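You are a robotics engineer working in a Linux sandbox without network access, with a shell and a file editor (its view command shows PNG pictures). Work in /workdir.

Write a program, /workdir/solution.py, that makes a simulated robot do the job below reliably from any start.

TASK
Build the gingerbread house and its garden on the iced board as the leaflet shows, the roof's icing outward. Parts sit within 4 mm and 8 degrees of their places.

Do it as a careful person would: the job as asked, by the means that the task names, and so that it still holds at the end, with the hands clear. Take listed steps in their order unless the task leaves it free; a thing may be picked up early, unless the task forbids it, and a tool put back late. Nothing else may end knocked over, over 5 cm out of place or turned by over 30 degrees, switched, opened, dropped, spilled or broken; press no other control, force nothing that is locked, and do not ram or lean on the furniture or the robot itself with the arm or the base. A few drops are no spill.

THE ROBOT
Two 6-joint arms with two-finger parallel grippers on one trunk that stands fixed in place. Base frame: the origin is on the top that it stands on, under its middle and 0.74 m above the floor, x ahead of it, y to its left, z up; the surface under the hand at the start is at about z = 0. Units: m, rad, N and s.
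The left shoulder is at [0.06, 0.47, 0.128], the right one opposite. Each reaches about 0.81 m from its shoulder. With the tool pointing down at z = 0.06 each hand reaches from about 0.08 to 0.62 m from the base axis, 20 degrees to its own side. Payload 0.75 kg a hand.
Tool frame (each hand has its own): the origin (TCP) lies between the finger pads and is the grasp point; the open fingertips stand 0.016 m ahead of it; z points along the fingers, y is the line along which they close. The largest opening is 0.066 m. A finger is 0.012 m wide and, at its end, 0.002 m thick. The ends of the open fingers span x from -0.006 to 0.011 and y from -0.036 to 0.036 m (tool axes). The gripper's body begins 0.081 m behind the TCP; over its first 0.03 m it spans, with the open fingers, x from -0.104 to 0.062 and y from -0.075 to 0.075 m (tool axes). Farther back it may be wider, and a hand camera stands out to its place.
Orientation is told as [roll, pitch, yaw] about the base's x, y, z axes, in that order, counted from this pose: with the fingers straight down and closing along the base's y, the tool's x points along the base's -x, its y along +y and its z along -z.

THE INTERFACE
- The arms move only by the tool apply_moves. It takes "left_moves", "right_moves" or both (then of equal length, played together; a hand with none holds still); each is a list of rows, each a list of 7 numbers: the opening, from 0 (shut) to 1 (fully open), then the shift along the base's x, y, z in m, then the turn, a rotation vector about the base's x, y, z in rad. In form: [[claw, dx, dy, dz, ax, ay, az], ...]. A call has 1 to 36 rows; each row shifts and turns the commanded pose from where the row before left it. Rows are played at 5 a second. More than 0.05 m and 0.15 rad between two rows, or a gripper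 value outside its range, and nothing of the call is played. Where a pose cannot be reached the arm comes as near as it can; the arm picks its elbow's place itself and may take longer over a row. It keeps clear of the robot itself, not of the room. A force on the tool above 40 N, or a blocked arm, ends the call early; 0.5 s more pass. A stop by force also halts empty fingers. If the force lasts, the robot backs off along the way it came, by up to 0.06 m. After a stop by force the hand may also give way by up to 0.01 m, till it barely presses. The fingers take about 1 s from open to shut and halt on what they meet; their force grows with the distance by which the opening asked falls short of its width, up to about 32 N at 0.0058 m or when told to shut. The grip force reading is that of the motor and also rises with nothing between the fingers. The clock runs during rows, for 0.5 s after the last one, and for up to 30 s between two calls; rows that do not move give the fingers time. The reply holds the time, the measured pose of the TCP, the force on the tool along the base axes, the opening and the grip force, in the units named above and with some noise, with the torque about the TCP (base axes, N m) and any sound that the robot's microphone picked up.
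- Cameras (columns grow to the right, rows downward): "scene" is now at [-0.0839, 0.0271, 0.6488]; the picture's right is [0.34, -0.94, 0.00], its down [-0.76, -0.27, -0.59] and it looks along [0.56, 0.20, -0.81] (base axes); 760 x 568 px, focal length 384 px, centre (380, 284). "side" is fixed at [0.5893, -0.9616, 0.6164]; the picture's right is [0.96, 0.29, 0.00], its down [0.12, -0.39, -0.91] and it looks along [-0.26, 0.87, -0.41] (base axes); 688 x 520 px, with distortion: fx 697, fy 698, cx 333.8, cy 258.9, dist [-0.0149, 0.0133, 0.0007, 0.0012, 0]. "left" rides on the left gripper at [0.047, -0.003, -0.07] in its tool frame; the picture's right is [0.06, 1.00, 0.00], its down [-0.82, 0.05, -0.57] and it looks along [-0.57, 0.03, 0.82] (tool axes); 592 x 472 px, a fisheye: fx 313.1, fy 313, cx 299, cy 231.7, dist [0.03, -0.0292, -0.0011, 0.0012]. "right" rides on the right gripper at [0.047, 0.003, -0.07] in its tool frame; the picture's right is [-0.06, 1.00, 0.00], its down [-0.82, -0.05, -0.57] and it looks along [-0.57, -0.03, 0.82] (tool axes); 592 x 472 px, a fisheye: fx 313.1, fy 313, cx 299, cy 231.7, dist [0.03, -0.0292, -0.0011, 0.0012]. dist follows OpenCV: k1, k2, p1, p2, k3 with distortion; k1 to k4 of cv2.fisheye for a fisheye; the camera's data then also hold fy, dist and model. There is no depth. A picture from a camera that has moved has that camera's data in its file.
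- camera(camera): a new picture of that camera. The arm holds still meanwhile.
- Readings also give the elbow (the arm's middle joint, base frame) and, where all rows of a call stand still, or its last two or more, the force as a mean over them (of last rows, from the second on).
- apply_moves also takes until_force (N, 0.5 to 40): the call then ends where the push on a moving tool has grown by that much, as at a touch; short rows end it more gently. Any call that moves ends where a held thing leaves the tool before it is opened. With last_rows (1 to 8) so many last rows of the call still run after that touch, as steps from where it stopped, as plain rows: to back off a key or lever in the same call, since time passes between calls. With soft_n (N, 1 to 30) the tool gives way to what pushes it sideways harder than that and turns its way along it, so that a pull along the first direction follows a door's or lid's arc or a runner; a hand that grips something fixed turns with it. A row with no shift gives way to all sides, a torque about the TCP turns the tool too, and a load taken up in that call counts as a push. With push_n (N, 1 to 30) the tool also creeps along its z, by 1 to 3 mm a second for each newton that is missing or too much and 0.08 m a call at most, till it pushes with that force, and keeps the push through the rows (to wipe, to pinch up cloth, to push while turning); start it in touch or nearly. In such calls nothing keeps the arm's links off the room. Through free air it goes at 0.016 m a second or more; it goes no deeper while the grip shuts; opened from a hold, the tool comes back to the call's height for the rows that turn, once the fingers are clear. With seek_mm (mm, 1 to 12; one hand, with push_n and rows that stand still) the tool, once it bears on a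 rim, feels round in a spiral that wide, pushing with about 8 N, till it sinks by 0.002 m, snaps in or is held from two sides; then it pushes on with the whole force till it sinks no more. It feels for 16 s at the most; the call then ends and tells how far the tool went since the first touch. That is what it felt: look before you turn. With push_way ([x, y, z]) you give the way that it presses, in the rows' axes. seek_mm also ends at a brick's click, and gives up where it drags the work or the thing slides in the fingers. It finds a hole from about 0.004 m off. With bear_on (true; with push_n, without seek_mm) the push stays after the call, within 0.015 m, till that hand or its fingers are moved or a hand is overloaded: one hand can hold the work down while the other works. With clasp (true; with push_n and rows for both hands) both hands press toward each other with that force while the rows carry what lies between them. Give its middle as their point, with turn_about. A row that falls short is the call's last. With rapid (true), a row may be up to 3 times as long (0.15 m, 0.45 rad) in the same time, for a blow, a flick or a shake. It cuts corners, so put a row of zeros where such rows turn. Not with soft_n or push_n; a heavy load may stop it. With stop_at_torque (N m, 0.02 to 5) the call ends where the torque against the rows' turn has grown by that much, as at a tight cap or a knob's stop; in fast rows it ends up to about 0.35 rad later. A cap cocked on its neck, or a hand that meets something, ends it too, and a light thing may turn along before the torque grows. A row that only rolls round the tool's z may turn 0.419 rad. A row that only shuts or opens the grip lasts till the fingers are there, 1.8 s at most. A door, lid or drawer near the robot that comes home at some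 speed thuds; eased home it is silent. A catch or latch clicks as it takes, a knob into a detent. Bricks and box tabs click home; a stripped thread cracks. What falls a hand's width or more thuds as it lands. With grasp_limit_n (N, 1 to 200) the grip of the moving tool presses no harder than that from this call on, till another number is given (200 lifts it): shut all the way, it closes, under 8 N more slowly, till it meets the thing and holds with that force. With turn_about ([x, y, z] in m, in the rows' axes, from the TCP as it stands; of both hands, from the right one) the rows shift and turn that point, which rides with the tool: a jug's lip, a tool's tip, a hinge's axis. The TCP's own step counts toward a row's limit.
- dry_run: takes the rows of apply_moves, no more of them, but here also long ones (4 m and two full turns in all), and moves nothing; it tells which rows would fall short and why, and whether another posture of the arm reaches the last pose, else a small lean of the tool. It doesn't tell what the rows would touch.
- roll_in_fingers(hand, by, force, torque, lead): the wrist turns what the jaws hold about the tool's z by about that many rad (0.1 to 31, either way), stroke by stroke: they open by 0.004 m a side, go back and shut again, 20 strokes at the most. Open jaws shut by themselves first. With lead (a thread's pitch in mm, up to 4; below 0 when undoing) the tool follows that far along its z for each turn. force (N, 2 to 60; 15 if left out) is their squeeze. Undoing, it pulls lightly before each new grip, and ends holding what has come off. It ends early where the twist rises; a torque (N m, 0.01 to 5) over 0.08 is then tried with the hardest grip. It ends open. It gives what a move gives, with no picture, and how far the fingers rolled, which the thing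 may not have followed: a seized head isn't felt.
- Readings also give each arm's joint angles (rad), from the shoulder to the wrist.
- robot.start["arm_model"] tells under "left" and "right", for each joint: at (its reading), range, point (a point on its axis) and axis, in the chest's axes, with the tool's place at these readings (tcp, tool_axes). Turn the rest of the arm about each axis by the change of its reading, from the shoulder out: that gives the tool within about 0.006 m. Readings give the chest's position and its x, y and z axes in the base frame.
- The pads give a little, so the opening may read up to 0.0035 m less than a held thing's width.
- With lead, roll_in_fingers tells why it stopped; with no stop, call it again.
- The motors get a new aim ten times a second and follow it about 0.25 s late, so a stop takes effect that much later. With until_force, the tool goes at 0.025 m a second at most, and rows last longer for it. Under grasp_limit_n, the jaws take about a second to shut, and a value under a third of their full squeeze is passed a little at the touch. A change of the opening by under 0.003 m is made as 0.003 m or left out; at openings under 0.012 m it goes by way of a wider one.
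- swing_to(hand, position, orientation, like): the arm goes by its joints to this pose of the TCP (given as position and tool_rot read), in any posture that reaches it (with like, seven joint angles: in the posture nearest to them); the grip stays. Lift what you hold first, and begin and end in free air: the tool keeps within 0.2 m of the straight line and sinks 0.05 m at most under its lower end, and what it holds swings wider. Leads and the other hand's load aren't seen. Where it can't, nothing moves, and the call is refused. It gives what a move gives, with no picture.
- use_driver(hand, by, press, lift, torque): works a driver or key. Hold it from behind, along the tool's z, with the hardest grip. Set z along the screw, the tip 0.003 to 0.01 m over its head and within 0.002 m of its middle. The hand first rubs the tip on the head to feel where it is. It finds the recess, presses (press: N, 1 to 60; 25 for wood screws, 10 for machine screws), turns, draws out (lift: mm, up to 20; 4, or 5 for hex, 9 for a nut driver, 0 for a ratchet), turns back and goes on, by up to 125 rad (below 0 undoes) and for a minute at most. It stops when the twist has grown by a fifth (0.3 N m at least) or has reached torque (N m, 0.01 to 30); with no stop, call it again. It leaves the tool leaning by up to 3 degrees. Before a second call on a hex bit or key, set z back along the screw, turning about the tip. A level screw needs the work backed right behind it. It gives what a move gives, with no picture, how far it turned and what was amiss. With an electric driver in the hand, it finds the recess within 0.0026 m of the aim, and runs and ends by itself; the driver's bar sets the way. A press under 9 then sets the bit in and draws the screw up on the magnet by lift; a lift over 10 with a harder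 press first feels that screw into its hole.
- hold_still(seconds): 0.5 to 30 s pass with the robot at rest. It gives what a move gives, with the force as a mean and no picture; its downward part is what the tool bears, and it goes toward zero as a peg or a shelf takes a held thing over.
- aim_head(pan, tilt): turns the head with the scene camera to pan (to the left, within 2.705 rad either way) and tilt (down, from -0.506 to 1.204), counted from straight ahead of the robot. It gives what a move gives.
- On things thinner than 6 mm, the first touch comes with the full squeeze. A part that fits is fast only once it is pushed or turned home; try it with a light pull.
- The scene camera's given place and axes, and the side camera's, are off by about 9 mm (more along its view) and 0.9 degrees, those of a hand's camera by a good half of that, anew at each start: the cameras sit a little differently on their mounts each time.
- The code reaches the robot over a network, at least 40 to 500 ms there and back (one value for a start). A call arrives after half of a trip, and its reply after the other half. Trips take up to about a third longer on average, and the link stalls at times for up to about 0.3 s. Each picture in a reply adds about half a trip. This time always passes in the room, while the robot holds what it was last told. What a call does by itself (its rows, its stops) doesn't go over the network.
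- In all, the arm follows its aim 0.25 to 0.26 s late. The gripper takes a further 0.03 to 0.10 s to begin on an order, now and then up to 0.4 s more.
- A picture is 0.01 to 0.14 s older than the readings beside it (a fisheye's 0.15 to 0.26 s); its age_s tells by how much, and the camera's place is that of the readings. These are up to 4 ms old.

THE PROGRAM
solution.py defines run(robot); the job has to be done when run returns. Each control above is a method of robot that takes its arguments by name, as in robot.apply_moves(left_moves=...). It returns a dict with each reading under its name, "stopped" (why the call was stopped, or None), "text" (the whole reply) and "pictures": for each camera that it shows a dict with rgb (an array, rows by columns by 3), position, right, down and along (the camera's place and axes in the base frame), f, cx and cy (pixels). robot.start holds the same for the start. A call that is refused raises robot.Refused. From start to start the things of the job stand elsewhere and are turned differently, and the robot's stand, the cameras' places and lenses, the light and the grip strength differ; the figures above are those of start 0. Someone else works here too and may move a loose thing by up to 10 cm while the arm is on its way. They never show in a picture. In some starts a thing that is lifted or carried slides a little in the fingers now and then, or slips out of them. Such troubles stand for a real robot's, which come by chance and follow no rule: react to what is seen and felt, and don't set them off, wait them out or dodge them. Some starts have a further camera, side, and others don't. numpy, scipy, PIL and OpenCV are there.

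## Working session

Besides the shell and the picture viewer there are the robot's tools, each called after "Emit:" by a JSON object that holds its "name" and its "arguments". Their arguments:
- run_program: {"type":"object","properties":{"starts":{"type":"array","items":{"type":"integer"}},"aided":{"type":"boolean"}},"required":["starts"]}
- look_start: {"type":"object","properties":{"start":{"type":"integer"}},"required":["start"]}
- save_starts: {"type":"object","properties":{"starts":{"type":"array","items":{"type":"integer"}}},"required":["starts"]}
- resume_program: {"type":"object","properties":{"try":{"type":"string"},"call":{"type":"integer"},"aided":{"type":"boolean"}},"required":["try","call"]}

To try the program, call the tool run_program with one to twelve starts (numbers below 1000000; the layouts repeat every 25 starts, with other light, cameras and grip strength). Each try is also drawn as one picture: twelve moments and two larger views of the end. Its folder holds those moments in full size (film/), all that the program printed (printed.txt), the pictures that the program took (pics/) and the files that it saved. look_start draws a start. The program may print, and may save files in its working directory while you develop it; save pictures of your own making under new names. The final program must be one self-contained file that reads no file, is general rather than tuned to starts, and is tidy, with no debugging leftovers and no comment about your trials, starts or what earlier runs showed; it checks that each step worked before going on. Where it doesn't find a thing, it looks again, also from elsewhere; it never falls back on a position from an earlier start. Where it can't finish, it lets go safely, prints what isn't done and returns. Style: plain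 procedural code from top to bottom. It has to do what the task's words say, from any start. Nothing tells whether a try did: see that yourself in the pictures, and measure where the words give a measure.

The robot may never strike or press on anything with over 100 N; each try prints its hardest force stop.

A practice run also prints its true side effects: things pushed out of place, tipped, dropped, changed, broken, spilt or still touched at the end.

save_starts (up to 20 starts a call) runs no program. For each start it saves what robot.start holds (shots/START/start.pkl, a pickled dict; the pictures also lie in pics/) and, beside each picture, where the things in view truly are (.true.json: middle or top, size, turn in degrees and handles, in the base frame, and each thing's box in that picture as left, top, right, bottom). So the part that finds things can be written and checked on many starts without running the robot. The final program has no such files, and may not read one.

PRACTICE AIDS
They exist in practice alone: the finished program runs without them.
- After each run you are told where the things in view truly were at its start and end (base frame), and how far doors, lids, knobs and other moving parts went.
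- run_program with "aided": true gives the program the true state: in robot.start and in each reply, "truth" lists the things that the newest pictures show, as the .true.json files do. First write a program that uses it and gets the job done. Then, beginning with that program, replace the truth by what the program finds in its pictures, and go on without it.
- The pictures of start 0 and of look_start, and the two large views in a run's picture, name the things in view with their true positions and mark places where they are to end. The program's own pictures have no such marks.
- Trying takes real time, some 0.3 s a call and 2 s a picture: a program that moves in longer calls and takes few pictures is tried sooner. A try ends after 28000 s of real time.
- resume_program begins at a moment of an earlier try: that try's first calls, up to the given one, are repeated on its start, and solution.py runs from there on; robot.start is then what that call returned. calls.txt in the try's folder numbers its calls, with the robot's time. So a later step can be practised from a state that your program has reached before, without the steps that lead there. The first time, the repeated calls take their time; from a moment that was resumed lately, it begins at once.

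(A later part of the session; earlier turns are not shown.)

```bash
cd /workdir && cat src/d_world.py src/e_motion.py
```

```text
# ---------------------------------------------------------------- what is known about the room
# Things form a tree: each has a pose (local) on another thing or on the table.  One Kalman filter holds the
# errors of all these poses together with the errors of the arms' joint readings.

world = Record()
FLEX = spread(0.8, 0.25, (0, 0, -0.1))              # how far a hand strays from where its joints put it
NUDGE = spread((2, 2, 0.01), (0.01, 0.01, 1))       # how far a touch shifts a thing that stands on the table
ANYWHERE = spread((50, 50, 0.3), (0.05, 0.05, 20))
IN_SLOT = spread((0.7, 0.4, 0.2), (1, 0.1, 0.3))    # how a part may stand in a slot
LYING = spread((1.5, 2, 2), (3, 3, 0.01), (0, 0, 0.04))


def add_thing(name, shape=None, on=None, local=None, covariance=ANYWHERE, **more):
    first = len(world.covariance)
    world.covariance = block_diag(world.covariance, covariance)
    world.things.append(Record(name=name, shape=shape, on=on, local=local, leeway=covariance,
                               rows=slice(first, first + 6), **more))
    return world.things[-1]


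def where(thing):
    return thing.local if thing.on is None else where(thing.on) @ thing.local


def is_found(thing):
    return thing.local is not None and (thing.on is None or is_found(thing.on))


def solids(but=()):
    return [thing for thing in world.things if thing.shape and is_found(thing) and thing not in but]


def load_of(arm):
    return next((thing for thing in solids() if thing.on is arm), None)


def put(thing, on, local, covariance, leeway=None):
    """Begin anew with what is known about a thing; its leeway is how it may move there unnoticed."""
    thing.on, thing.local, thing.leeway = on, local, covariance if leeway is None else leeway
    world.covariance[thing.rows] = world.covariance[:, thing.rows] = 0
    loosen(thing, covariance)


def loosen(thing, covariance):
    world.covariance[thing.rows, thing.rows] += covariance


def influence(thing):
    """How each error shifts and turns the thing, in the base frame."""
    matrix = np.zeros((6, len(world.covariance))) if thing.on is None else influence(thing.on)
    matrix[:, thing.rows] = getattr(thing, "axes", adjoint(where(thing)))
    return matrix


def relative(thing, other):
    """How each error shifts and turns the thing as seen from the other, in the thing's frame."""
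    return adjoint(inv(where(thing))) @ (influence(thing) - influence(other))


def doubt(thing, other):
    rows = relative(thing, other)
    return rows @ world.covariance @ rows.T


def pose_arm(arm):
    """Work out an arm's joint angles and pose from its reading."""
    arm.q = arm.reading + arm.offsets
    arm.on.local = forward(arm.name, arm.q)
    nudged = [forward(arm.name, arm.q + 1e-6 * joint) @ inv(arm.on.local) for joint in np.eye(6)]
    arm.on.axes = np.array([(*pose[:3, 3], pose[2, 1], pose[0, 2], pose[1, 0]) for pose in nudged]).T / 1e-6


def note_joints(arm, reading):
    """Take in a new reading; the farther the hand has gone, the less is known of its flex."""
    distance, angle = apart(forward(arm.name, arm.reading), forward(arm.name, reading))
    way = (distance + 0.15 * angle) / 0.2
    kept = np.exp(-way / 2 - way ** 2)
    world.covariance[arm.rows] *= kept
    world.covariance[:, arm.rows] *= kept
    loosen(arm, (1 - kept ** 2) * FLEX)
    arm.local, arm.reading = from_vector(kept * to_vector(arm.local)), reading
    pose_arm(arm)


def tool_reading(reply, hand):
    pose = shift(*reply[hand + "_position"])
    pose[:3, :3] = Rotation.from_euler("xyz", reply[hand + "_tool_rot"]).as_matrix()
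    return pose @ DOWN


def joint_reading(reply, hand):
    rough = np.array(reply[hand + "_joint angles"])[[0, 1, 3, 4, 5, 6]] * JOINT_SIGN[hand]
    fine = inverse(hand, tool_reading(reply, hand), rough)
    return rough if fine is None else fine


def correct(errors):
    for thing in world.things:
        if thing.local is not None:
            thing.local = thing.local @ from_vector(errors[thing.rows])
    for arm in world.arms:
        arm.offsets = arm.offsets + errors[arm.on.rows]
        pose_arm(arm)


def blur_of(view, thing):
    """The error that is left in a fit however many outlines it has; most of it is in the distance."""
    middle = thing.shape.surface.mean(0) if thing.shape else np.zeros(3)
    single = thing in world.parts
    depth = np.r_[apply(inv(where(thing)), view.pose[:3, 3]) - middle, 0, 0, 0] * (0.012 if single else 0.003)
    return spread(0.1, 0.3 if single else 0.1, middle) * (9 if stock(thing) else 1) + np.outer(depth, depth)


def surprise(view, thing, result):
    """How far a fit lies from what was expected, in squared standard deviations."""
    pull = result.information @ to_vector(inv(where(thing)) @ result.pose) + result.pull
    expected = doubt(thing, view.arm.camera) + blur_of(view, thing)
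    return pull @ np.linalg.solve(result.information @ expected @ result.information + result.information
                                  + 1e-3 * inv(expected), pull)


def absorb(view, thing, result):
    """Correct all that is known by a fit."""
    camera, total = view.arm.camera, np.zeros(len(world.covariance))
    seen = inv(view.pose) @ result.pose
    for _ in range(3):
        rows = relative(thing, camera)
        expected = rows @ world.covariance @ rows.T + blur_of(view, thing)
        gain = world.covariance @ rows.T @ inv(np.eye(6) + result.information @ expected)
        miss = to_vector(inv(where(thing)) @ where(camera) @ seen) + rows @ total
        step = gain @ (result.information @ miss + result.pull) - total
        correct(step)
        total += step
    world.covariance -= gain @ result.information @ rows @ world.covariance
    world.covariance = (world.covariance + world.covariance.T) / 2
    view.pose = where(camera)


# ---------------------------------------------------------------- seeing things

def stock(thing):
    """The parts that stand in the rack or the tray."""
    return [part for part in world.parts if part.on is thing] if thing in (world.rack, world.tray) else []


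def figure(thing):
    """The edges by which a thing is known, and those of its own bodies that may hide them."""
    edges = np.vstack([thing.shape.edges] + [moved_edges(part.local, part.shape.edges) for part in stock(thing)])
    own = [(part.shape, part.local, 0, True) for part in stock(thing) if not part.shape.round]
    if thing in world.parts and not thing.shape.round:
        return edges, [(thing.shape, np.eye(4), 0, True)]
    return edges, own + [(thing.shape, np.eye(4), 0, False)] * bool(own)


def in_the_way(thing):
    """The bodies that may hide a thing's edges, or lie behind them in the same colour."""
    return [(other.shape, where(other), 3 * (other in world.parts), other.shape.cue == thing.shape.cue and other in world.parts)
            for other in solids([thing] + stock(thing)) if other.shape.outline is not None]


def mask_hands(view, tool, gap):
    """Hide what the camera's own fingers and the other arm take up in a view."""
    other = view.arm.other
    view.hidden = np.zeros_like(view.hidden)
    view.hidden[425:] = 1
    for side in (1, -1):
        cover(view, apply(tool, finger(FINGER, gap, side)))
        cover(view, apply(where(other), finger(FINGER, other.gap, side)))
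    for sides in HAND_BOXES:
        cover(view, apply(where(other), box(*sides)))
    elbow, wrist, _ = links(other.name, other.q)
    cover(view, apply(elbow, box((-35, 35), (-40, 40), (0, 320))))
    cover(view, apply(wrist, box((-35, 35), (-35, 35), (-20, 50))))


def photograph(arm):
    view = make_view(world.robot.camera(camera=arm.name)["pictures"][arm.name])
    note_joints(arm, inverse(arm.name, view.pose @ inv(arm.mount), arm.reading))
    view.arm, view.readings, view.gap = arm, [each.reading for each in world.arms], arm.gap
    view.pose = where(arm.camera)
    mask_hands(view, where(arm), arm.gap)
    arm.view = view
    return view


def is_good(result, count=25, share=0.5):
    return result.count >= count and result.share >= share


def is_edge_on(view, thing):
    """Whether a view shows a part too nearly along its face to tell where it has moved to."""
    if thing not in world.parts or thing.shape.round:
        return thing.on is view.arm
    return abs(unit(apply(inv(where(thing)), view.pose[:3, 3]) - thing.shape.surface.mean(0))[1]) < 0.2


def sight(view, thing):
    """Look for a thing in a view where it should be, or moved within its leeway, and learn from it.

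    It counts as moved only if it fits clearly better so."""
    (edges, own), edge_on = figure(thing), is_edge_on(view, thing)
    count, clear = 20 if thing in world.parts else 45, 0.72 if stock(thing) or thing.shape is STICK else 0.82
    expected = 2 * (doubt(thing, view.arm.camera) + blur_of(view, thing))
    results = []
    for slack in (0,) if edge_on else (0.05, 1, 1, 4):
        result = fit(view, edges, where(thing), expected + slack * thing.leeway, in_the_way(thing), own)
        if is_good(result, count, 0.73 * clear):
            result.moved = surprise(view, thing, result) > 20
            if not result.moved or result.share > 0.9 * clear and not edge_on:
                results.append(result)
                if result.share > clear and not result.moved:
                    break
    if not results:
        return False
    result = max(results, key=lambda each: each.count * each.share / (1.3 if each.moved else 1))
    if result.moved:
        loosen(thing, 4 * thing.leeway)
    absorb(view, thing, result)
    return True


def sight_fingers(view):
    """Learn from the fingers' edges how the camera sits on its hand."""
    arm, rows = view.arm, []
    eye = arm.camera.local[:3, 3]
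    for side, (a, b, outward) in product((1, -1), FINGER_LINES):
        a, b = finger(np.array([a, b]) * MM, view.gap, side)
        normal = unit(np.cross(b - a, eye - a))
        normal *= np.sign(normal @ np.multiply(outward, (1, side, 1)))
        rows.append(mark_rows(spaced(a / MM, b / MM, 1.2), normal, "dark", unit(eye - a)))
    bare = Record(**{**vars(view), "hidden": np.zeros_like(view.hidden)})
    result = fit(bare, np.vstack(rows), where(arm), 2 * (doubt(arm, arm.camera) + blur_of(view, arm)))
    if is_good(result, 60, 0.5):
        absorb(view, arm, result)
    mask_hands(view, where(arm), view.gap)


def discover(view, thing, around, span, headings, count):
    """Search a view for a thing that stands on the table."""
    (edges, own), camera = figure(thing), view.arm.camera
    shaky = influence(camera) @ world.covariance @ influence(camera).T
    results = [fit(view, edges, pose, spread(4, (0.1, 0.1, 2)) + carried(inv(pose), shaky), in_the_way(thing), own)
               for pose in search([view], edges, around, span, headings)]
    result = max(results, key=lambda each: each.count * each.share)
    if not is_good(result, count, 0.6):
        return False
    put(thing, None, levelled(result.pose), ANYWHERE, NUDGE)
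    absorb(view, thing, result)
    return True


# ---------------------------------------------------------------- keeping clear

MARGIN = 0.02                                       # room to keep on a way through free air
WIDEST = 0.066
BACK_WALL = 0.68
STAND = np.vstack([tube((0, 0, 0), (0, 0, 0.75), 0.055)]
                  + [tube((*place[:2], 0), (*place[:2], top), radius) for place in SHOULDER.values()
                     for top, radius in ((0.025, 0.11), (0.17, 0.07))])
OTHER_JOBS = box_surface((150, 600), (-600, -290), (0, 90), 15)


def reach(arm, tool, near=None, spare=0.0):
    """The joint angles that bring a hand to a pose, with so much to spare before their limits, or None."""
    q = inverse(arm.name, tool @ inv(arm.local), near)
    return q if q is not None and np.minimum(q - arm.offsets - JOINT_LOW, JOINT_HIGH - q + arm.offsets).min() > spare else None


def arm_surface(arm, q, gap):
    elbow, wrist, tool = links(arm.name, q)
    return np.vstack([apply(tool, hand_surface(round(gap / MM))[0]), tube(SHOULDER[arm.name], elbow[:3, 3], 0.06),
                      tube(apply(elbow, (0, 0, -0.04)), apply(elbow, (0, 0, FOREARM + 0.03)), 0.042)])


def scenery(but=(), more=()):
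    """A search tree over the surfaces of everything that a hand must keep clear of."""
    surfaces = [apply(where(thing), thing.shape.surface) for thing in solids(but)]
    return cKDTree(np.vstack([STAND, OTHER_JOBS, *surfaces, *more]), leafsize=32, balanced_tree=False)


def scenery_for(arm, coming=()):
    """The same with the other arm as it stands, and in the postures that it will come to."""
    postures = [q for q in (arm.other.q, *coming) if q is not None]
    return scenery([load_of(arm)], [arm_surface(arm.other, q, arm.other.gap) for q in postures])


def gap_to_link(points, a, b):
    run = (b - a)[:, None]
    along = np.clip(((points - a[:, None]) * run).sum(-1) / (run * run).sum(-1), 0, 1)
    return norm(points - a[:, None] - along[..., None] * run, axis=-1)


def room_at(points, tree, farthest):
    """How far points are from the scenery, the table, the room's walls and the space around the robot's neck."""
    x, y, z = np.moveaxis(points, -1, 0)
    return np.min([tree.query(points, distance_upper_bound=farthest)[0], z - world.floor, world.side_wall - y,
                   BACK_WALL - x, np.maximum(x, abs(y) - 0.2)], 0)


def room(arm, path, gap, tree, load=None):
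    """For each posture, how far the arm stays from all else; load is (shape, pose in the hand)."""
    local, needs = hand_surface(round(gap / MM))
    if load:
        held = apply(load[1], load[0].surface[::1 + len(load[0].surface) // 300])
        local, needs = np.vstack([local, held]), np.r_[needs, np.zeros(len(held))]
    elbows, wrists, tools = np.array([links(arm.name, q) for q in path]).transpose(1, 0, 2, 3)
    points = local @ tools[:, :3, :3].transpose(0, 2, 1) + tools[:, None, :3, 3]
    elbows, wrists = elbows[:, :3, 3], wrists[:, :3, 3]
    far = points[:, norm(local + WRIST_TO_TCP * UP, axis=1) > 0.1][:, ::3]
    own = np.minimum(gap_to_link(far, elbows, wrists) - 0.02, gap_to_link(far, elbows, 0 * elbows + SHOULDER[arm.name]) - 0.06)
    forearm = wrists[:, None] + np.linspace(0, 1, 12)[:, None] * (elbows - wrists)[:, None]
    waist, shoulder, elbow = np.array(path)[:, :3].T
    heel = SHOULDER[arm.name][1] + 0.3 * np.sin(shoulder) * np.sin(waist)
    ahead = UPPER_ARM * np.sin(shoulder + UPPER_BEND) + FOREARM * np.sin(shoulder + elbow)
    return np.min([own.min(1), (room_at(points, tree, 0.04) - needs).min(1), room_at(forearm, tree, 0.08).min(1) - 0.045,
                   world.side_wall - heel - 0.03, ahead - 0.08], 0).clip(max=0.03)


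def held(arm):
    part = load_of(arm)
    return part and (part.shape, part.local)


def between(arm, a, b, step):
    """Postures from a to b, with no part of the hand going farther than step from one to the next."""
    lever = max(0.25, norm(forward(arm.name, a)[:3, 3] - SHOULDER[arm.name]))
    length = norm((b - a) * (lever, lever, 0.4, 0.2, 0.25, 0.15))
    return list(np.linspace(a, b, 2 + int(length / step))[1:])


def route(arm, goal, gap, margin=MARGIN):
    """The corners of a way through free air to a posture, or None; it may begin back along the way the arm came."""
    tree, load, ends = scenery_for(arm), held(arm), np.array([arm.q, goal])
    tight = room(arm, ends, gap, tree, load) - 0.002

    def is_free(a, b):
        path = np.array(between(arm, a, b, 0.015))
        needed = np.minimum((tight + 0.03 * norm(path[:, None] - ends, axis=2)).min(1), margin)
        return all((room(arm, path[k::4], gap, tree, load) >= needed[k::4]).all() for k in range(min(4, len(path))))

    if is_free(*ends):
        return [goal]
    branches = [[[arm.q]], [[goal]]]
    for corner in arm.trail[::-1]:
        if is_free(branches[0][-1][-1], corner):
            branches[0].append(branches[0][-1] + [corner])
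    for k in range(240):
        side = k % 2
        branch = branches[side][0 if k < 6 else RANDOM.integers(len(branches[side]))]
        if k < 6:
            corner = reach(arm, shift(z=0.05 * (1 + k // 2)) @ forward(arm.name, branch[-1]), branch[-1])
        else:
            toward = RANDOM.uniform(0, 0.6, 6) * (ends[1 - side] - branch[-1]) * RANDOM.integers(2)
            corner = branch[-1] + toward + RANDOM.normal((0, -0.25, 0, 0, 0.1, 0), 0.2) * RANDOM.uniform(0.2, 1.2)
            corner = np.clip(corner, JOINT_LOW + arm.offsets, JOINT_HIGH + arm.offsets)
        if corner is None or not is_free(branch[-1], corner):
            continue
        branches[side].append(branch + [corner])
        for facing in branches[1 - side][:-4:-1]:
            if is_free(corner, facing[-1]):
                way = branch + [corner] + facing[::-1]
                return (way[::-1] if side else way)[1:]
    return route(arm, goal, gap, 0.6 * MARGIN) if margin == MARGIN else None


# ---------------------------------------------------------------- moving the arms
# Friction keeps each joint short of its command by a play, on whichever side it came from, and its weight adds
# a sag.  Commands are led by both, and both are learnt from the readings after each free move.

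PLAY = np.array([2, 10, 6.5, 2, 2.5, 2.5]) / 1000
SAG = np.array([0, -13, -7.5, 0, 0, 0]) / 1000


def burden(q):
    """By what factor the arm's weight scales each joint's sag and play in a posture."""
    lever = UPPER_ARM * np.sin(q[1] + UPPER_BEND) + 0.75 * FOREARM * np.sin(q[1] + q[2])
    return np.array([1, max(lever / 0.275, 0.45), 1, 1, 1, 1])


def take_readings(reply):
    for arm in world.arms:
        note_joints(arm, joint_reading(reply, arm.name))
        arm.gap = reply[arm.name + "_finger_gap"]


def aim_at_reading(arm):
    arm.aim, arm.sent = arm.reading, forward(arm.name, arm.reading)


def command(arm, aims, openings, **options):
    """Play joint commands and gaps as rows."""
    rows = []
    for arm.aim, arm.opening in zip(aims, openings):
        tool = forward(arm.name, arm.aim)
        step = np.r_[tool[:3, 3] - arm.sent[:3, 3], to_vector(tool @ inv(arm.sent))[3:]]
        count = 1 + int(max(norm(step[:3]) / 0.049, norm(step[3:]) / 0.149))
        step = np.round(step / count, 4)
        rows += [[float(np.clip(arm.opening / WIDEST, 0, 1)), *map(float, step)]] * count
        arm.sent[:3, 3] += count * step[:3]
        arm.sent[:3, :3] = from_vector(count * step)[:3, :3] @ arm.sent[:3, :3]
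    for first in range(0, len(rows), 36):
        reply = world.robot.apply_moves(**{arm.name + "_moves": rows[first:first + 36]}, **options)
        take_readings(reply)
        if reply["stopped"] or "out of reach" in reply["text"]:
            aim_at_reading(arm)
            raise Trouble(f"the {arm.name} arm was stopped: {reply['stopped'] or 'out of reach'}")


def follow(arm, path, openings=None, rest=1, touching=False):
    """Move along postures, one to a row."""
    openings = list(np.broadcast_to(arm.opening if openings is None else openings, len(path)))
    lead, last, aims = arm.aim - arm.reading, arm.q, []
    start, sides = arm.reading, np.zeros(6)
    for q in path:
        moves = abs(q - last) > 0.0006
        sides, last = np.where(moves, np.sign(q - last), sides), np.where(moves, q, last)
        lead = np.where(sides == 0, lead, (arm.sag + sides * arm.play) * burden(q))
        if not aims:
            aims.append(arm.reading + lead)
        aims.append(last - arm.offsets + lead)
    command(arm, aims + aims[-1:] * rest, openings[:1] + openings + openings[-1:] * rest)
    miss = np.where(sides == 0, 0, arm.aim - arm.reading - lead) / burden(arm.q)
    if abs(miss).max() > 0.2:
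        aim_at_reading(arm)
        raise Trouble(f"the {arm.name} arm didn't follow")
    if not touching:
        turned = (sides * arm.sides < 0) & (norm(arm.reading - start) < 0.15)
        arm.play = np.clip(arm.play + turned * sides * miss / 4, 0.3 * PLAY, 1.6 * PLAY)
        arm.sag = arm.sag + miss * np.where(turned, 0.75, 1)
    arm.sides = np.where(sides == 0, arm.sides, sides)


def lines(arm, tools, step, start=None):
    """Postures along straight lines through tool poses, or None where they leave the arm's reach."""
    path = [arm.q if start is None else start]
    for tool in tools:
        begin = forward(arm.name, path[-1]) @ arm.local
        move = to_vector(inv(begin) @ tool)
        for share in np.linspace(0, 1, 2 + int(max(norm(move[:3]), 0.25 * norm(move[3:])) / step))[1:]:
            path.append(reach(arm, begin @ from_vector(share * move), path[-1], -0.06))
            if path[-1] is None:
                return None
    return path[1:]


def glide(arm, *tools, step=0.01, **options):
    """Move the hand in straight lines through tool poses."""
    path = lines(arm, tools, step)
    if path is None:
        raise Trouble(f"the {arm.name} hand can't get there in a straight line")
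    follow(arm, path, **options)


def settle(arm, tool, within, tries=3):
    """Move the hand straight to a pose, and again till it rests near enough to it."""
    for _ in range(tries):
        distance, angle = apart(where(arm), tool)
        if max(distance, 0.08 * angle) < within:
            break
        glide(arm, tool)


def set_gap(arm, gap, rows=3):
    command(arm, [arm.aim] * rows, [gap] * rows)


def set_squeeze(arm, newtons):
    command(arm, [arm.aim] * 2, [arm.opening] * 2, grasp_limit_n=newtons)


def travel(arm, goal, gap=None):
    """Go to a posture through free air; the other arm makes way if its hand is empty."""
    gap, other = arm.opening if gap is None else gap, arm.other
    if goal is None:
        raise NoWay(f"the {arm.name} hand can't reach that far")
    widest, load = max(gap, arm.gap), held(arm)
    points = arm_surface(arm, goal, widest)
    if load:
        points = np.vstack([points, apply(forward(arm.name, goal) @ load[1], load[0].surface)])
    movable = not load_of(other) and goal is not arm.home and norm(other.q - other.home) > 0.1
    crowded = movable and cKDTree(arm_surface(other, other.q, other.gap)).query(points)[0].min() < 0.05
    corners = None if crowded else route(arm, goal, widest)
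    if corners is None and movable:
        travel(other, other.home)
        corners = route(arm, goal, widest)
    if corners is None:
        raise NoWay(f"there is no free way for the {arm.name} arm")
    path, arm.trail = [], [arm.q] + corners
    for a, b in zip(arm.trail, corners):
        path += between(arm, a, b, 0.03 if load_of(arm) else 0.04)
        path.append(b)
    if len(path) > 5 and room(arm, [goal], gap, scenery_for(arm), held(arm))[0] < 0.028:
        follow(arm, path[:-3], gap)
        path = path[-3:]
    follow(arm, path, gap)
```

```bash
cd /workdir && cat src/f_look.py src/g_plan.py
```

```text
# ---------------------------------------------------------------- looking around

def viewpoints(arm, point, distances, steepest=0.25, coming=()):
    """Postures with room around them from which the camera looks at a point, between its fingers."""
    tree, found = scenery_for(arm, coming), []
    for _ in range(2500):
        way = unit(RANDOM.standard_normal(3))
        way[2] = -abs(way[2])
        if way[2] > -steepest:
            continue
        eye = from_axes(RANDOM.standard_normal(3), way, point - way * RANDOM.uniform(*distances))
        q = reach(arm, eye @ turn("x", -18 * DEG) @ inv(arm.camera.local))
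        if q is not None and abs(q[3]) < 1.4 and room(arm, [q], WIDEST, tree)[0] > 0.028:
            found.append(q)
            if len(found) == 40:
                break
    return found


def view_worth(arm, q, things):
    """How much a picture from a posture would add to what is known of a part, and of its place on a second thing."""
    view, tool = Record(**vars(arm.lens)), forward(arm.name, q)
    view.pose = tool @ arm.camera.local
    mask_hands(view, tool, WIDEST)
    part, noise, worth = things[0], 0, 0
    for thing in things:
        (edges, own), pose = figure(thing), where(thing)
        slope = contour(view, edges, pose, in_the_way(thing) + [(a, pose @ b, c, d) for a, b, c, d in own]).slope
        information = slope.T @ slope * 300 / (60 + len(slope)) + inv(spread(8, 8))
        noise += carried(inv(where(part)) @ pose, inv(information) + blur_of(view, thing))
        worth += 3 * np.log(min(len(slope) + 1, 60 if thing is part else 150))
    prior = doubt(part, things[1] if things[1:] else arm.camera) + part.leeway / 25
    return worth - 2 * is_edge_on(view, part) - np.linalg.slogdet(inv(inv(prior) + inv(noise)) + spread(0.25, 0.4))[1]


def look(arm, *things):
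    """Take a picture and learn from it; tells for each of the things whether it shows."""
    view = photograph(arm)
    return [sight(view, thing) for thing in things]


def watch(arm, things, coming=(), views=1):
    """Bring a free hand's camera to where it sees things well, and look, till each has shown in so many views."""
    middle = apply(where(things[0]), things[0].shape.surface.mean(0))
    options = viewpoints(arm, middle, (0.13, 0.25), 0.1, coming) + viewpoints(arm, middle, (0.25, 0.42), 0.1, coming)[:20]
    if room(arm, [arm.q], WIDEST, scenery_for(arm, coming))[0] > 0.025 and arm.opening == WIDEST:
        options.append(arm.q)
    seen = np.zeros(len(things), int)
    for _ in range(views + 3):
        if not options or seen.min() >= views:
            break
        best = max(options, key=lambda q: view_worth(arm, q, things) - 0.3 * norm(q - arm.q))
        with suppress(NoWay):
            if best is not arm.q:
                travel(arm, best, WIDEST)
            seen += look(arm, *things[::-1])[::-1]
        options = [q for q in options if apart(forward(arm.name, q), forward(arm.name, best))[0] > 0.05]
    return seen > 0


def look_down(point):
    """A picture of a spot on the table from high above, by the nearer free hand that can take one."""
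    for arm in sorted(world.arms, key=lambda arm: norm(SHOULDER[arm.name][:2] - point[:2])):
        options = [] if load_of(arm) else viewpoints(arm, np.r_[point[:2], 0], (0.33, 0.42), 0.85)
        options.sort(key=lambda q: norm(q - arm.q) + 4 * (forward(arm.name, q) @ arm.camera.local)[2, 2])
        for q in options[:3]:
            with suppress(NoWay):
                travel(arm, q, WIDEST)
                return photograph(arm)
    return None


def spots_around(point):
    return [np.add(point[:2], step) for step in ((0, 0), (0, 0), (0, 0.12), (0, -0.12), (0.1, 0), (-0.1, 0))]


def find_fixture(thing, near):
    """Find the board, the rack or the tray, looking from one place after another."""
    headings = heading(thing.local) + np.arange(-25, 26) * 3 * DEG if is_found(thing) else np.arange(120) * 3 * DEG
    for spot in spots_around(near):
        view = look_down(spot)
        if view:
            sight_fingers(view)
            if discover(view, thing, spot, 0.15, headings, 120):
                return view
    raise Trouble(f"the {thing.name} can't be found")


def sight_fixtures(view):
    for thing in (world.board, world.rack, world.tray):
        if is_found(thing):
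            sight(view, thing)


def calibrate(views):
    """Learn the errors of the joints and the cameras' mounts from pictures taken in very different postures."""
    for arm, things in zip(world.arms, ((world.board, world.rack), (world.tray, world.board))):
        taken = [arm.q]
        for k in range(6):
            options = viewpoints(arm, where(things[k % 2])[:3, 3], (0.28, 0.42), 0.55)
            if options:
                taken.append(max(options, key=lambda q: min(norm((q - done) * (2, 2, 2, 1, 1, 0.4)) for done in taken)))
                travel(arm, taken[-1], (WIDEST, 0.04, WIDEST)[k % 3])
                views.append(photograph(arm))
                sight_fingers(views[-1])
                sight_fixtures(views[-1])
        travel(arm, arm.home, WIDEST)
    world.covariance = world.first_covariance.copy()
    for view in views:
        recall(view)
        sight_fingers(view)
        sight_fixtures(view)


def recall(view):
    """Bring the arms' model to where they stood for a view."""
    for arm, reading in zip(world.arms, view.readings):
        note_joints(arm, reading)
    view.pose = where(view.arm.camera)
    mask_hands(view, where(view.arm), view.gap)


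def is_screened(part, eye, points):
    """Whether another thing is between the eye and any of some points."""
    return any(hits(shape, place, eye, points, False).any() for shape, place, _, _ in in_the_way(part))


def spot_lollipop(view, part):
    """Search a view for a lollipop that rests on something, with its collar and its ball in sight."""
    camera, results = view.arm.camera, []
    shaky = influence(camera) @ world.covariance @ influence(camera).T
    for pose in lying_lollipops(view, part.shape.cue):
        collar, ball = apply(pose, np.outer((0.011, 0.057), UP))
        rests = ball[2] < 0.016 or is_screened(part, ball, [ball - 0.016 * UP])
        if rests and not is_screened(part, view.pose[:3, 3], [collar, ball]):
            results.append(fit(view, part.shape.edges, pose, 2 * LYING + carried(inv(pose), shaky)))
    result = max(results, key=lambda each: each.count * each.share, default=None)
    if not (result and is_good(result, 20, 0.75)):
        return False
    put(part, None, result.pose, 4 * LYING, LYING)
    part.lost = False
    absorb(view, part, result)
    return True


def find_lollipop(part):
    """Find a lollipop, looking from one place after another."""
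    near = where(part)[:2, 3]
    put(part, None, shift(*near, -1), LYING)
    everywhere = sorted(product((0.17, 0.42), (-0.2, 0.0, 0.2, 0.4)), key=lambda spot: norm(near - spot))
    for spot in [near] + everywhere:
        view = look_down(np.array(spot))
        if view and spot_lollipop(view, part):
            return


def find_side_wall(views):
    """Measure where the table meets the wall behind the rack, by the step in colour along that line."""
    first = max(0.56, apply(where(world.rack), RACK.surface)[:, 1].max() + 0.01)
    lines_y = np.arange(first, 0.85, 0.002)
    points = box(np.arange(100, 560, 6), lines_y / MM, [0]).reshape(-1, len(lines_y), 3)
    total, weight = np.zeros(len(lines_y)), np.full(len(lines_y), 2)
    for view in views:
        spots = pixels(view, points)
        shown = in_frame(view, spots) & (sample(view.hidden, spots, 0) == 0)
        for part in stock(world.rack):
            shown[shown] = ~hits(part.shape, where(part), view.pose[:3, 3], points[shown], False)
        slopes = gaussian_filter1d(np.log(sample(view.rgb, spots) + 12), 1.5, axis=1, order=1)
        steps = np.ma.median(np.ma.array(slopes, mask=~np.dstack([shown] * 3)), 0).filled(0)
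        enough = shown.sum(0) >= 20
        total += enough * norm(steps - gaussian_filter1d(steps, 6, axis=0), axis=1)
        weight += enough
    strength = total / weight
    world.side_wall = lines_y[strength.argmax()] + 0.006 if strength.max() > 0.008 else max(world.side_wall, first)


def survey():
    """Find everything, with the hands kept high until the arms' errors are known."""
    for arm in world.arms[::-1]:
        travel(arm, arm.home, WIDEST)
    views = [find_fixture(thing, near) for thing, near in
             ((world.board, (0.27, 0.18)), (world.rack, (0.33, 0.46)), (world.tray, (0.3, -0.12)))]
    calibrate(views)
    for part, view in product(world.parts[-2:], views[::-1]):
        recall(view)
        spot_lollipop(view, part) if part.lost else sight(view, part)
    for near in ((0.56, 0.15), (0.6, -0.3)):
        leaflet_pose = search(views, LEAFLET.edges, np.array(near), 0.15, np.arange(-108, -70, 3) * DEG)[0]
        add_thing("leaflet", LEAFLET, None, leaflet_pose, NUDGE)
    set_gap(world.arms[0], WIDEST, 1)
    find_side_wall(views)
    for part in world.parts[-2:]:
        if part.lost:
            find_lollipop(part)
    world.floor = 0.0


# ---------------------------------------------------------------- choosing grips
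# A grip is the pose of the tool in a part's frame, with the gap to come with and a cost.  A hold is a grip by an
# arm on the part at some pose.  Where no hold serves both to take a part and to set it, it is handed over.

PINCH = shift(PINCH_X, 0, 0.007)
FLIPS = (np.eye(4), turn("z", np.pi))
BACK = 0.035                                        # how far open fingers draw back to be clear of a part


def make_grips(shape, pinch, width, cost):
    """The two grips at a pinch, each with the pose from which the fingers set out clear of the part."""
    grips = []
    for flip in FLIPS:
        pose = pinch @ flip @ inv(PINCH)
        points = apply(inv(pose), shape.surface)
        back = max(0.015 + 0.012 - points[abs(points[:, 0] - PINCH_X) < 0.02, 2].min(), 0.03)
        grips.append(Record(pose=pose, back=shift(z=-back), gap=width + 0.012, width=width, cost=cost))
    return grips


@cache
def grips_of(shape):
    grips = []
    if shape is STICK:
        for angle, station in product(range(-45, 46, 15), (0.06, 0.035, 0.085)):
            grips += make_grips(shape, shift(z=station) @ turn("y", (90 + angle) * DEG) @ shift(z=-0.0035), 0.012,
                                abs(angle) / 60 + 20 * abs(station - 0.06))[:1]
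    elif shape.round:
        stem = [(0.031, angle) for angle in range(60, 121, 15)] + [(0.024, 90), (0.024, 120), (0.037, 60), (0.037, 90)]
        for (station, angle), short in product(stem, (0.0035, 0.0055)):
            grips += make_grips(shape, shift(z=station) @ turn("y", angle * DEG) @ shift(z=-short), 0.004,
                                400 * (short - 0.0035) + 30 * abs(station - 0.031))
        for angle, short in product(range(60, 181, 15), (0, 0.003)):
            grips += make_grips(shape, shift(z=0.057) @ turn("y", angle * DEG) @ shift(z=-short), 0.022, 0.3 + 200 * short)
    else:
        outline, middle = np.float32(shape.outline), shape.surface.mean(0) * (1, 0, 1)
        pad = box((-6.5, 0, 6.5), [0], (-11, -5, 0, 4, 9))
        for angle, lane in product(range(-120, 121, 15), np.linspace(-0.3, 0.3, 7) * np.ptp(outline, axis=0).max()):
            for depth in np.arange(-0.09, 0.02, 0.002):
                pinch = shift(*middle) @ turn("y", (180 + angle) * DEG) @ shift(lane, 0, depth)
                if sum(cv2.pointPolygonTest(outline, spot[::2], False) < 0 for spot in apply(pinch, pad)) < 3:
                    if apply(inv(pinch), shape.surface)[:, 2].min() > -0.04:
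                        grips += make_grips(shape, pinch, 0.006, abs(angle) / 120 + 25 * abs(pinch[0, 3]))
                    break
        for angle in range(-70, 71, 10) if shape is POINTED_TREE else ():
            grips += make_grips(shape, shift(z=0.064) @ turn("y", (180 + angle) * DEG), 0.006, abs(angle) / 120)
    return grips


@cache
def likenesses(shape):
    """The turns that leave a part looking the same."""
    if not shape.round:
        return FLIPS[:1] if shape is ROOF else FLIPS
    rolls = [turn("z", k * 15 * DEG) for k in range(24)]
    return rolls + [shift(z=0.12) @ turn("x", np.pi) @ roll for roll in rolls if shape is STICK]


def strain(arm, q):
    """A cost for a posture that is near its limits or has the forearm twisted."""
    spare = np.minimum(q - JOINT_LOW, JOINT_HIGH - q)
    return np.clip(0.4 - spare, 0, None).sum() * 2 + 0.3 * abs(q[3])


def try_hold(arm, grip, pose, rise, tree, spare):
    """The hold on a part at a pose, if the hand can come there open and can lift the part from there."""
    tool = pose @ grip.pose
    path = [reach(arm, tool, None, spare)] if tool[2, 2] < 0.2 else [None]
    for other in (tool @ grip.back, shift(z=rise / 2) @ tool, shift(z=rise) @ tool):
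        if path[-1] is None:
            return None
        path.append(reach(arm, other, path[0], spare))
    clear = -1 if path[-1] is None else room(arm, path, grip.gap, tree).min()
    if clear < 0.02 * spare:
        return None
    return Record(arm=arm, grip=grip, pose=pose, q=path[0],
                  cost=grip.cost + strain(arm, path[0]) + 0.004 / clear + 0.5 * (1 + tool[2, 2]))


def best_holds(part, poses, rise, spare, choices=None, more=()):
    """For each arm and grip, the best hold on the part at one of these poses; the best come first."""
    tree, holds = scenery([part], more), []
    for arm, grip in choices or product(world.arms, grips_of(part.shape)):
        options = [try_hold(arm, grip, pose @ like, rise, tree, spare)
                   for pose, like in product(poses, likenesses(part.shape))]
        holds += sorted(filter(None, options), key=lambda hold: hold.cost)[:1]
    return sorted(holds, key=lambda hold: hold.cost)


def finished_house():
    """The surfaces of the parts as they will stand on the board."""
    return [apply(where(world.board) @ part.goal, part.shape.surface) for part in world.parts[:-2]]


def release_poses(part):
    """Where a part may be let go: a roof panel stands steeper in its hooks, and the stick hangs over the ridge."""
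    goal = where(world.board) @ part.goal
    if part.shape is ROOF:
        return [goal @ steeper(angle * DEG) for angle in (14, 20, 26)]
    return [shift(z=0.0055 * (part.shape is STICK)) @ goal]


def steeper(angle):
    """The move of a roof panel that is raised by an angle while its foot stays in the hooks."""
    return shift(0, 0.003, 0.006 * np.sin(angle)) @ turn("x", angle) @ shift(y=-0.003)


def meeting(part, giver, first, second, tree):
    """The postures in which the other hand can take a part with the second grip, or None."""
    taker = giver.other
    hand = cKDTree(hand_surface(round(first.gap / MM))[0])
    options = []
    for like in likenesses(part.shape):
        theirs = inv(first.pose) @ like @ second.pose
        if theirs[2, 2] < 0.5 and theirs[2, 2] > -0.99:
            points, needs = hand_surface(round(second.gap / MM))
            if (hand.query(apply(theirs, points), distance_upper_bound=0.03)[0] - 2 * needs).min() > 0.005:
                options.append((like, theirs))
    found = []
    for k in range(60 * bool(options)):
        like, theirs = options[k % len(options)]
        inner = from_axes(UP - theirs[:3, 2], UP + theirs[:3, 2], theirs[:3, 3] / 2)
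        tip = RANDOM.uniform(-0.3, 1.4)
        outer = from_axes((0, -SHOULDER[giver.name][1], 0), (np.sin(tip), 0, -np.cos(tip)),
                          RANDOM.normal((0.3, 0.02, 0.24), 0.035))
        tool = outer @ from_vector(np.r_[0, 0, 0, RANDOM.normal(0, 0.3, 3)]) @ inv(inner)
        postures = [reach(arm, pose, None, 0.15) for arm, pose in
                    zip((giver, giver, taker, taker), (tool, tool @ first.back, tool @ theirs, tool @ theirs @ second.back))]
        if all(q is not None for q in postures) and min(room(giver, postures[:2], first.gap, tree).min(),
                                                        room(taker, postures[2:], second.gap, tree).min()) > MARGIN:
            found.append(Record(q=postures[0], like=like, grip=second,
                                cost=strain(giver, postures[0]) + strain(taker, postures[2])))
            if len(found) == 6:
                break
    return min(found, key=lambda each: each.cost, default=None)


def relay(part, giver, grip, ends, count, tree):
    """The first of so many handovers by which a part gets from a grip to a hold at its goal, or None."""
    grips = [end.grip for end in ends if (end.arm is giver) == (count == 2)]
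    if grips and count > 1:
        grips = sorted(grips_of(part.shape), key=lambda each: each.cost)
    for second in grips:
        handover = meeting(part, giver, grip, second, tree)
        if handover and (count == 1 or relay(part, giver.other, second, ends, count - 1, tree)):
            return handover
    return None


def plan(part, starts, spare):
    """Of some holds, the one to begin with, and either the hold at the goal or the handover that comes next."""
    poses, rise, tree = release_poses(part), part.entry + 0.02, scenery([part])
    for share in (1, 0.4):
        ends = best_holds(part, poses, rise, share * spare, [(start.arm, start.grip) for start in starts])
        pairs = [(a, b) for a, b in product(starts, ends) if a.arm is b.arm and a.grip is b.grip]
        if pairs:
            return *min(pairs, key=lambda pair: pair[0].cost + pair[1].cost), None
        ends = best_holds(part, poses, rise, share * 0.12)
        pairs = [(a, b) for a, b in product(starts, ends) if a.arm is not b.arm]
        choices = [(a, [b], 1) for a, b in sorted(pairs, key=lambda pair: pair[0].cost + pair[1].cost)[:1500]]
        for start, goals, count in choices + [(a, ends, count) for count in (2, 3) for a in starts[:6]]:
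            handover = relay(part, start.arm, start.grip, goals, count, tree)
            if handover:
                return start, None, handover
    raise Trouble("no way was found to bring it to its place")
```

```bash
cd /workdir && cat src/h_skills.py
```

```text
# ---------------------------------------------------------------- taking and setting parts

PLACED = spread(1.2, (2, 1, 1))                     # how a part may settle when it is let go
GENTLE, FULL = 10, 200                              # limits to a grip, in N
ASIDES = np.array([(0, 0), (0, 0), (1.5, 1.5), (-1.5, -1.5), (-1.5, 1.5), (1.5, -1.5)]) * MM


def off_goal(part):
    """How the middle of a part is shifted from its goal, along the board's axes, and by what angle it is turned."""
    middle = shift(z=part.shape.height / 2)
    goal, pose = part.goal @ middle, inv(where(world.board)) @ where(part) @ middle
    angles = [apart(goal, pose @ inv(middle) @ like @ middle)[1] for like in likenesses(part.shape)]
    if part.shape.round:
        along = goal[:3, 2] @ pose[:3, 2]
        angles = [np.arccos(min(abs(along) if part.shape is STICK else along, 1))]
    return pose[:3, 3] - goal[:3, 3], min(angles)


def is_seated(part):
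    """Whether a part rests where it should, though a roof panel or the stick may be off along the ridge."""
    if part.on is not world.board or part.lost:
        return False
    off, angle = off_goal(part)
    if part.shape in (ROOF, STICK):
        return norm(off[::2]) < 0.005 and abs(off[1]) < 0.014 and angle < 7 * DEG
    return norm(off) < 0.0035 and angle < 7 * DEG


def is_home(part):
    return is_seated(part) and (part.shape not in (ROOF, STICK) or abs(off_goal(part)[0][1]) < 0.0025)


def nearest_arm(part):
    return min((arm for arm in world.arms if not load_of(arm)), key=lambda arm: norm(SHOULDER[arm.name] - where(part)[:3, 3]))


def find_again(part):
    """Look for a part that wasn't where it should be."""
    if part.on:
        seen, support_seen = watch(nearest_arm(part), [part, part.on])
        if not support_seen:
            find_fixture(part.on, where(part.on)[:3, 3])
            seen, _ = watch(nearest_arm(part), [part, part.on])
        part.lost = not seen
    if part.lost and part.shape in LOLLIPOPS.values():
        find_lollipop(part)
    if part.lost:
        raise Trouble("it can't be found")


def check_grip(arm, part):
    if not is_gripped(arm, part.grip):
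        put(part, None, where(part), ANYWHERE)
        part.lost = True
        raise Trouble("it slipped out of the fingers")


def grip_on(part):
    """The grip as it has turned out."""
    return Record(**{**vars(part.grip), "pose": inv(part.local)})


def is_gripped(arm, grip):
    return max(grip.width - 0.0055, 0.0006) < arm.gap < grip.width + 0.001


def close_on(arm, part, grip):
    """Shut the fingers on a part, which centres it and lays it flat against the pads."""
    ball = grip.width > 0.02
    off = to_vector(inv(where(arm) @ PINCH) @ where(part) @ grip.pose @ PINCH) * (1, 0, 1, ball, 1, ball)
    set_gap(arm, 0, 2)
    if not is_gripped(arm, grip):
        set_gap(arm, grip.gap)
        glide(arm, where(arm) @ grip.back)
        part.lost = part.on not in world.arms
        raise Trouble("the fingers missed it")
    part.grip = grip
    local = PINCH @ from_vector(off) @ inv(grip.pose @ PINCH)
    sliding = spread((2.5, 0.15, 2.5), 3 if ball else (0.4, 3, 0.4))
    sliding = carried(inv(local) @ PINCH, sliding)
    put(part, arm, local, sliding / 2, sliding)


def come_to(arm, part, grip):
    """Bring the open fingers around a part, looking on the way."""
    things = [part.on] * (part.on in (world.board, world.rack, world.tray)) + [part]
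    travel(arm, reach(arm, where(part) @ grip.pose @ grip.back), grip.gap)
    if not any(look(arm, *things)) and things[1:]:
        part.lost = True
        raise Trouble("it isn't where it was")
    settle(arm, where(part) @ grip.pose @ grip.back @ shift(z=0.008), 0.002)
    glide(arm, where(part) @ grip.pose)
    if (inv(where(part) @ grip.pose) @ where(arm))[2, 3] > -0.006:
        settle(arm, where(part) @ grip.pose, 0.0016, 2)
    look(arm, *things)
    if apart(where(arm), where(part) @ grip.pose)[0] > 0.0045:
        glide(arm, where(arm) @ grip.back)
        raise Trouble("the fingers didn't get around it")


def take(part, hold):
    """Make sure that a part is still there, grip it and lift it straight up."""
    arm, support = hold.arm, part.on
    part.local = part.local @ inv(where(part)) @ hold.pose
    if not watch(arm, [part, support] if support else [part])[0]:
        part.lost = True
        raise Trouble("it isn't where it was")
    come_to(arm, part, hold.grip)
    close_on(arm, part, hold.grip)
    if support:
        loosen(support, NUDGE / 16)
    lift(arm)
    check_grip(arm, part)


def lift(arm):
    """Raise a hand straight up, gently at first, by as much of 0.1 m as it can reach."""
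    paths = [lines(arm, [shift(z=rise) @ where(arm)], 0.004) for rise in (0.1, 0.08, 0.06, 0.045, 0.03, 0.015)]
    if not any(paths):
        raise Trouble(f"the {arm.name} hand can't go up from there")
    path = next(filter(None, paths))
    follow(arm, path[:3] + path[::-4][::-1])


def back_off():
    """Take the hands out of tight places: straight up with a part, else back along the fingers."""
    for arm in sorted(world.arms, key=lambda arm: bool(load_of(arm))):
        if room(arm, [arm.q], arm.gap, scenery_for(arm), held(arm))[0] < 0.01:
            lift(arm) if load_of(arm) else glide(arm, where(arm) @ shift(z=-BACK))


def hand_over(part, handover):
    """Pass a part to the other hand; both grip gently while they share it, since two firm grips could snap it."""
    giver, taker = part.on, part.on.other
    travel(giver, handover.q)
    check_grip(giver, part)
    loosen(part, part.leeway / 2)
    if not watch(taker, [part], views=2)[0]:
        raise Trouble("it can't be seen in the hand")
    part.local, given = part.local @ handover.like, part.grip
    come_to(taker, part, handover.grip)
    try:
        for arm in world.arms:
            set_squeeze(arm, GENTLE)
        close_on(taker, part, handover.grip)
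        set_gap(giver, given.gap)
    finally:
        for arm in (taker, giver):
            set_squeeze(arm, FULL)
    glide(giver, where(giver) @ given.back)
    travel(giver, giver.home)
    check_grip(taker, part)


def tool_for(part, pose):
    """The tool pose that holds a part at a pose on the board."""
    return where(world.board) @ pose @ inv(part.local)


def sunk(part, goal):
    """How far the highest corner of a held part's foot is above its goal."""
    foot = part.shape.surface[part.shape.surface[:, 2] < 1e-6]
    return apply(inv(where(world.board)) @ where(part), foot)[:, 2].max() - goal[2, 3]


def line_up(arm, part, pose):
    """Hold a part at a pose just over its place, as the cameras of both hands see it."""
    settle(arm, tool_for(part, shift(z=0.006) @ pose), 0.001, 2)
    look(arm, world.board, part)
    settle(arm, tool_for(part, pose), 0.001, 1)
    look(arm.other, world.board, part)
    settle(arm, tool_for(part, pose), 0.0006)


def rocking(part, goal, cock, lean):
    """The poses by which a plate enters its slot: one corner of its foot first, which slides across the slot until
    it catches, then along it to its end."""
    foot = part.shape.outline[part.shape.outline[:, 1] == 0, 0].max()
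    signs = np.sign([cock, lean, 1])
    corner = shift(*signs * (foot, part.shape.half, 0))
    return [goal @ shift(*signs * place * MM) @ corner @ turn("x", -leaning * lean) @ turn("y", cocking * cock) @ inv(corner)
            for place, cocking, leaning in (((-3, -2.3, 11), 1, 1), ((-3, -2.3, 5.5), 1, 1), ((-3, 2.3, 4.5), 1, 1),
                                            ((1, 0.5, 3), 1, 0.3), ((0.7, 0, 2), 0.1, 0))]


def way_in(arm, part, goal):
    """The poses on the board by which a part goes in, from just over its place on."""
    if part.shape in (ROOF, STICK):
        return [shift(z=0.004) @ goal]
    if part.entry > 0.01 or part.shape.round:
        return [shift(z=part.entry + above) @ goal for above in (0.003, -0.005, -0.035) if part.entry + above > 0]
    tree = scenery([part, world.board])
    for share in (1, 0.6, 0.25):
        ways = [rocking(part, goal, cock * share * DEG, lean * share * DEG) for cock, lean in product((7, -7), (8, -8))]
        holds = [try_hold(arm, grip_on(part), where(world.board) @ way[1], 0.015, tree, 0.04) for way in ways]
        if any(holds):
            return ways[holds.index(min(filter(None, holds), key=lambda hold: hold.cost))]
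    return rocking(part, goal, 0.5 * DEG, 0.5 * DEG)


def insert(arm, part, goal, way):
    """Lower a part into its slot, its hole or the notches of the parts below; tells whether it went in."""
    line_up(arm, part, way[0])
    for pose in way[1:] + [goal]:
        glide(arm, tool_for(part, pose), step=0.004 if part.entry < 0.01 else 0.005, touching=True)
    loosen(part, part.leeway / 2)
    look(arm.other, world.board, part)
    short = sunk(part, goal)
    if 0.0015 < short < min(0.8 * part.entry, 0.015):
        glide(arm, shift(z=-short) @ tool_for(part, goal), touching=True)
    return sunk(part, goal) < 0.005


def lay_roof(arm, part, goal):
    """Stand a roof panel in its hooks, then let it sink on the inner finger, which is drawn out from under it."""
    glide(arm, tool_for(part, goal), step=0.002, touching=True)
    standing, tool = where(world.board) @ goal, where(arm)
    outward = -standing[:3, 1]
    opened = shift(*(0.003 * outward)) @ tool
    tip = apply(opened @ PINCH, (0, 0, 0.008)) - 0.0065 * outward
    edge = apply(where(world.board) @ part.goal @ steeper(5 * DEG), (apply(inv(standing), tip)[0], 0.003, 0.084))
    drawn = shift(*(edge - tip)) @ opened
    glide(arm, opened, opened, opened, openings=0.013, touching=True)
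    glide(arm, drawn, drawn @ shift(z=-0.005), step=0.002, touching=True)


def is_inside_out(view, part):
    """Whether a view shows a roof panel's icing on the face that was taken for the plain one, or the reverse."""
    side = np.sign(apply(inv(where(part)), view.pose[:3, 3])[1])
    spots = pixels(view, apply(where(part), box(np.arange(-52, 53), [3 * side], np.arange(10, 75))))
    shown = in_frame(view, spots) & (sample(view.hidden, spots, 0) == 0)
    if is_edge_on(view, part) or shown.mean() < 0.5:
        return False
    blue = np.log(sample(view.rgb[..., 2], spots[shown]) + 12)
    icing = np.mean(blue > np.quantile(blue, 0.25) + 0.5)
    return icing < 0.03 if side < 0 else icing > 0.2


def let_go(arm, part, pose):
    """Draw the open hand back from a part on the board, and look at how that rests."""
    put(part, world.board, pose, PLACED)
    glide(arm, where(arm) @ part.grip.back, step=0.007)
    seen = [look(each, world.board, part)[1] for each in (arm, arm.other)]
    if part.shape in (ROOF, STICK) or not all(seen) and not is_home(part):
        seen.append(watch(arm, [part, world.board])[0])
    part.lost = not any(seen)


def show(part, coming):
    """Let the free hand see a held part and the board; where the house hides the part, raise it for that."""
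    arm, board = part.on, world.board
    check_grip(arm, part)
    loosen(part, part.leeway / 2)
    seen, board_seen = watch(arm.other, [part, board], coming, 2)
    if not seen:
        lift(arm)
        seen = watch(arm.other, [part, board], coming, 2)[0]
        travel(arm, coming[0])
        board_seen = watch(arm.other, [part, board], coming)[1]
    if not board_seen:
        find_fixture(board, where(board)[:3, 3])
    if not (seen and board_seen):
        raise Trouble("it can't be seen over its place")


def centre(arm, part, goal):
    """Hold a part that crosses others exactly in its place, so that it doesn't leave them leaning."""
    pose = shift(z=0.0015) @ goal
    settle(arm, tool_for(part, pose), 0.0008, 2)
    look(arm.other, world.board, part)
    settle(arm, tool_for(part, pose), 0.0008, 2)


def set_down(part, hold):
    """Carry a part over its place, line it up by both cameras, set it there and let go."""
    arm, goal = hold.arm, inv(where(world.board)) @ hold.pose
    way = way_in(arm, part, goal)
    tools = [tool_for(part, pose) for pose in (shift(z=part.entry + 0.02) @ goal, way[0], goal)]
    coming = [reach(arm, tool, hold.q) for tool in tools + [tools[2] @ hold.grip.back]]
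    travel(arm, coming[0])
    show(part, coming)
    if part.shape is ROOF:
        if is_inside_out(arm.other.view, part):
            put(part, arm, part.local @ FLIPS[1], part.leeway)
            raise Trouble("its icing faces inward")
        line_up(arm, part, way[0])
        lay_roof(arm, part, goal)
        return let_go(arm, part, part.goal)
    if part.shape is STICK:
        line_up(arm, part, way[0])
        settle(arm, tool_for(part, goal), 0.0007, 2)
    else:
        for aside in ASIDES:
            if insert(arm, part, goal, [goal @ shift(*aside) @ inv(goal) @ pose for pose in way]):
                break
            glide(arm, shift(z=part.entry + 0.015 - sunk(part, goal)) @ where(arm), step=0.005)
            show(part, coming)
        else:
            raise Trouble("it doesn't go in")
        if part.entry > 0.01:
            centre(arm, part, goal)
    set_gap(arm, part.grip.gap)
    let_go(arm, part, part.goal if part.shape is STICK else goal)


def nudge(part):
    """Push a roof panel or the stick along the ridge to its place, by its end, with shut fingers."""
    board, off = world.board, off_goal(part)[0]
    way = -np.sign(off[1]) * np.array([0, 1.0, 0])
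    end = apply(part.goal, (0, 0, part.shape.height / 2)) + off * (1, 0, 1) - way * (0.06 if part.shape is STICK else 0.062)
    tips, tree, holds = finger(FINGER[:4], 0, 1), scenery(), []
    for arm, lean, roll in product(world.arms, range(35, 81, 15), range(0, 360, 45)):
        tool = from_axes(way, way * np.sin(lean * DEG) - UP * np.cos(lean * DEG), end) @ turn("z", roll * DEG)
        tool = tool @ shift(-PINCH_X, 0, -0.015)
        tool = shift(*(-way * ((apply(tool, np.r_[tips, tips * (1, -1, 1)]) - end) @ way).max())) @ tool
        grip = Record(pose=shift(*(-way * (abs(off[1]) + 0.008))) @ tool, back=shift(z=-BACK), gap=0.0, cost=0.0, end=tool)
        holds.append(try_hold(arm, grip, where(board), 0, tree, 0.08))
    if not any(holds):
        raise Trouble("its end is out of reach")
    hold = min(filter(None, holds), key=lambda hold: hold.cost)
    arm, part.grip = hold.arm, hold.grip
    travel(arm, reach(arm, where(board) @ part.grip.pose @ part.grip.back), 0.0)
    look(arm, board, part)
    settle(arm, where(board) @ part.grip.pose, 0.001)
    glide(arm, where(board) @ part.grip.end, step=0.002, touching=True)
    settle(arm, where(board) @ part.grip.end, 0.001, 1)
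    glide(arm, where(board) @ part.grip.pose)
    let_go(arm, part, shift(*off / 2) @ part.goal)


def lay_aside(part):
    """Lower a held part onto a free spot of the table, if possible tilted as it is, and let go of it there."""
    arm, grip, tree, holds = part.on, grip_on(part), scenery([part], finished_house()), []
    for k in range(900):
        if k == 600 and holds:
            break
        pose = turn("z", RANDOM.uniform(-np.pi, np.pi)) @ (where(part) if k < 600 else DOWN @ part.local)
        points = np.vstack([apply(pose, part.shape.surface), apply(pose @ grip.pose, FINGER + 0.002 * UP)])
        spot = (*RANDOM.uniform((0.1, -0.25), (0.5, 0.4)) - pose[:2, 3], 0.001 - points[:, 2].min())
        free = min(tree.query(points[:-len(FINGER)] + spot)[0].min(), 0.04)
        hold = free > 0.012 and try_hold(arm, grip, shift(*spot) @ pose, 0.04, tree, 0.15)
        if hold:
            hold.cost -= 100 * free
            holds.append(hold)
    if not holds:
        raise Trouble("there is no free spot to lay it on")
    pose = min(holds, key=lambda hold: hold.cost).pose
    travel(arm, reach(arm, shift(z=0.04) @ pose @ grip.pose))
    glide(arm, pose @ grip.pose, step=0.005, touching=True)
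    set_gap(arm, grip.gap)
    put(part, None, where(part), LYING)
    glide(arm, where(arm) @ grip.back)
    part.lost = not look(arm, part)[0]
```

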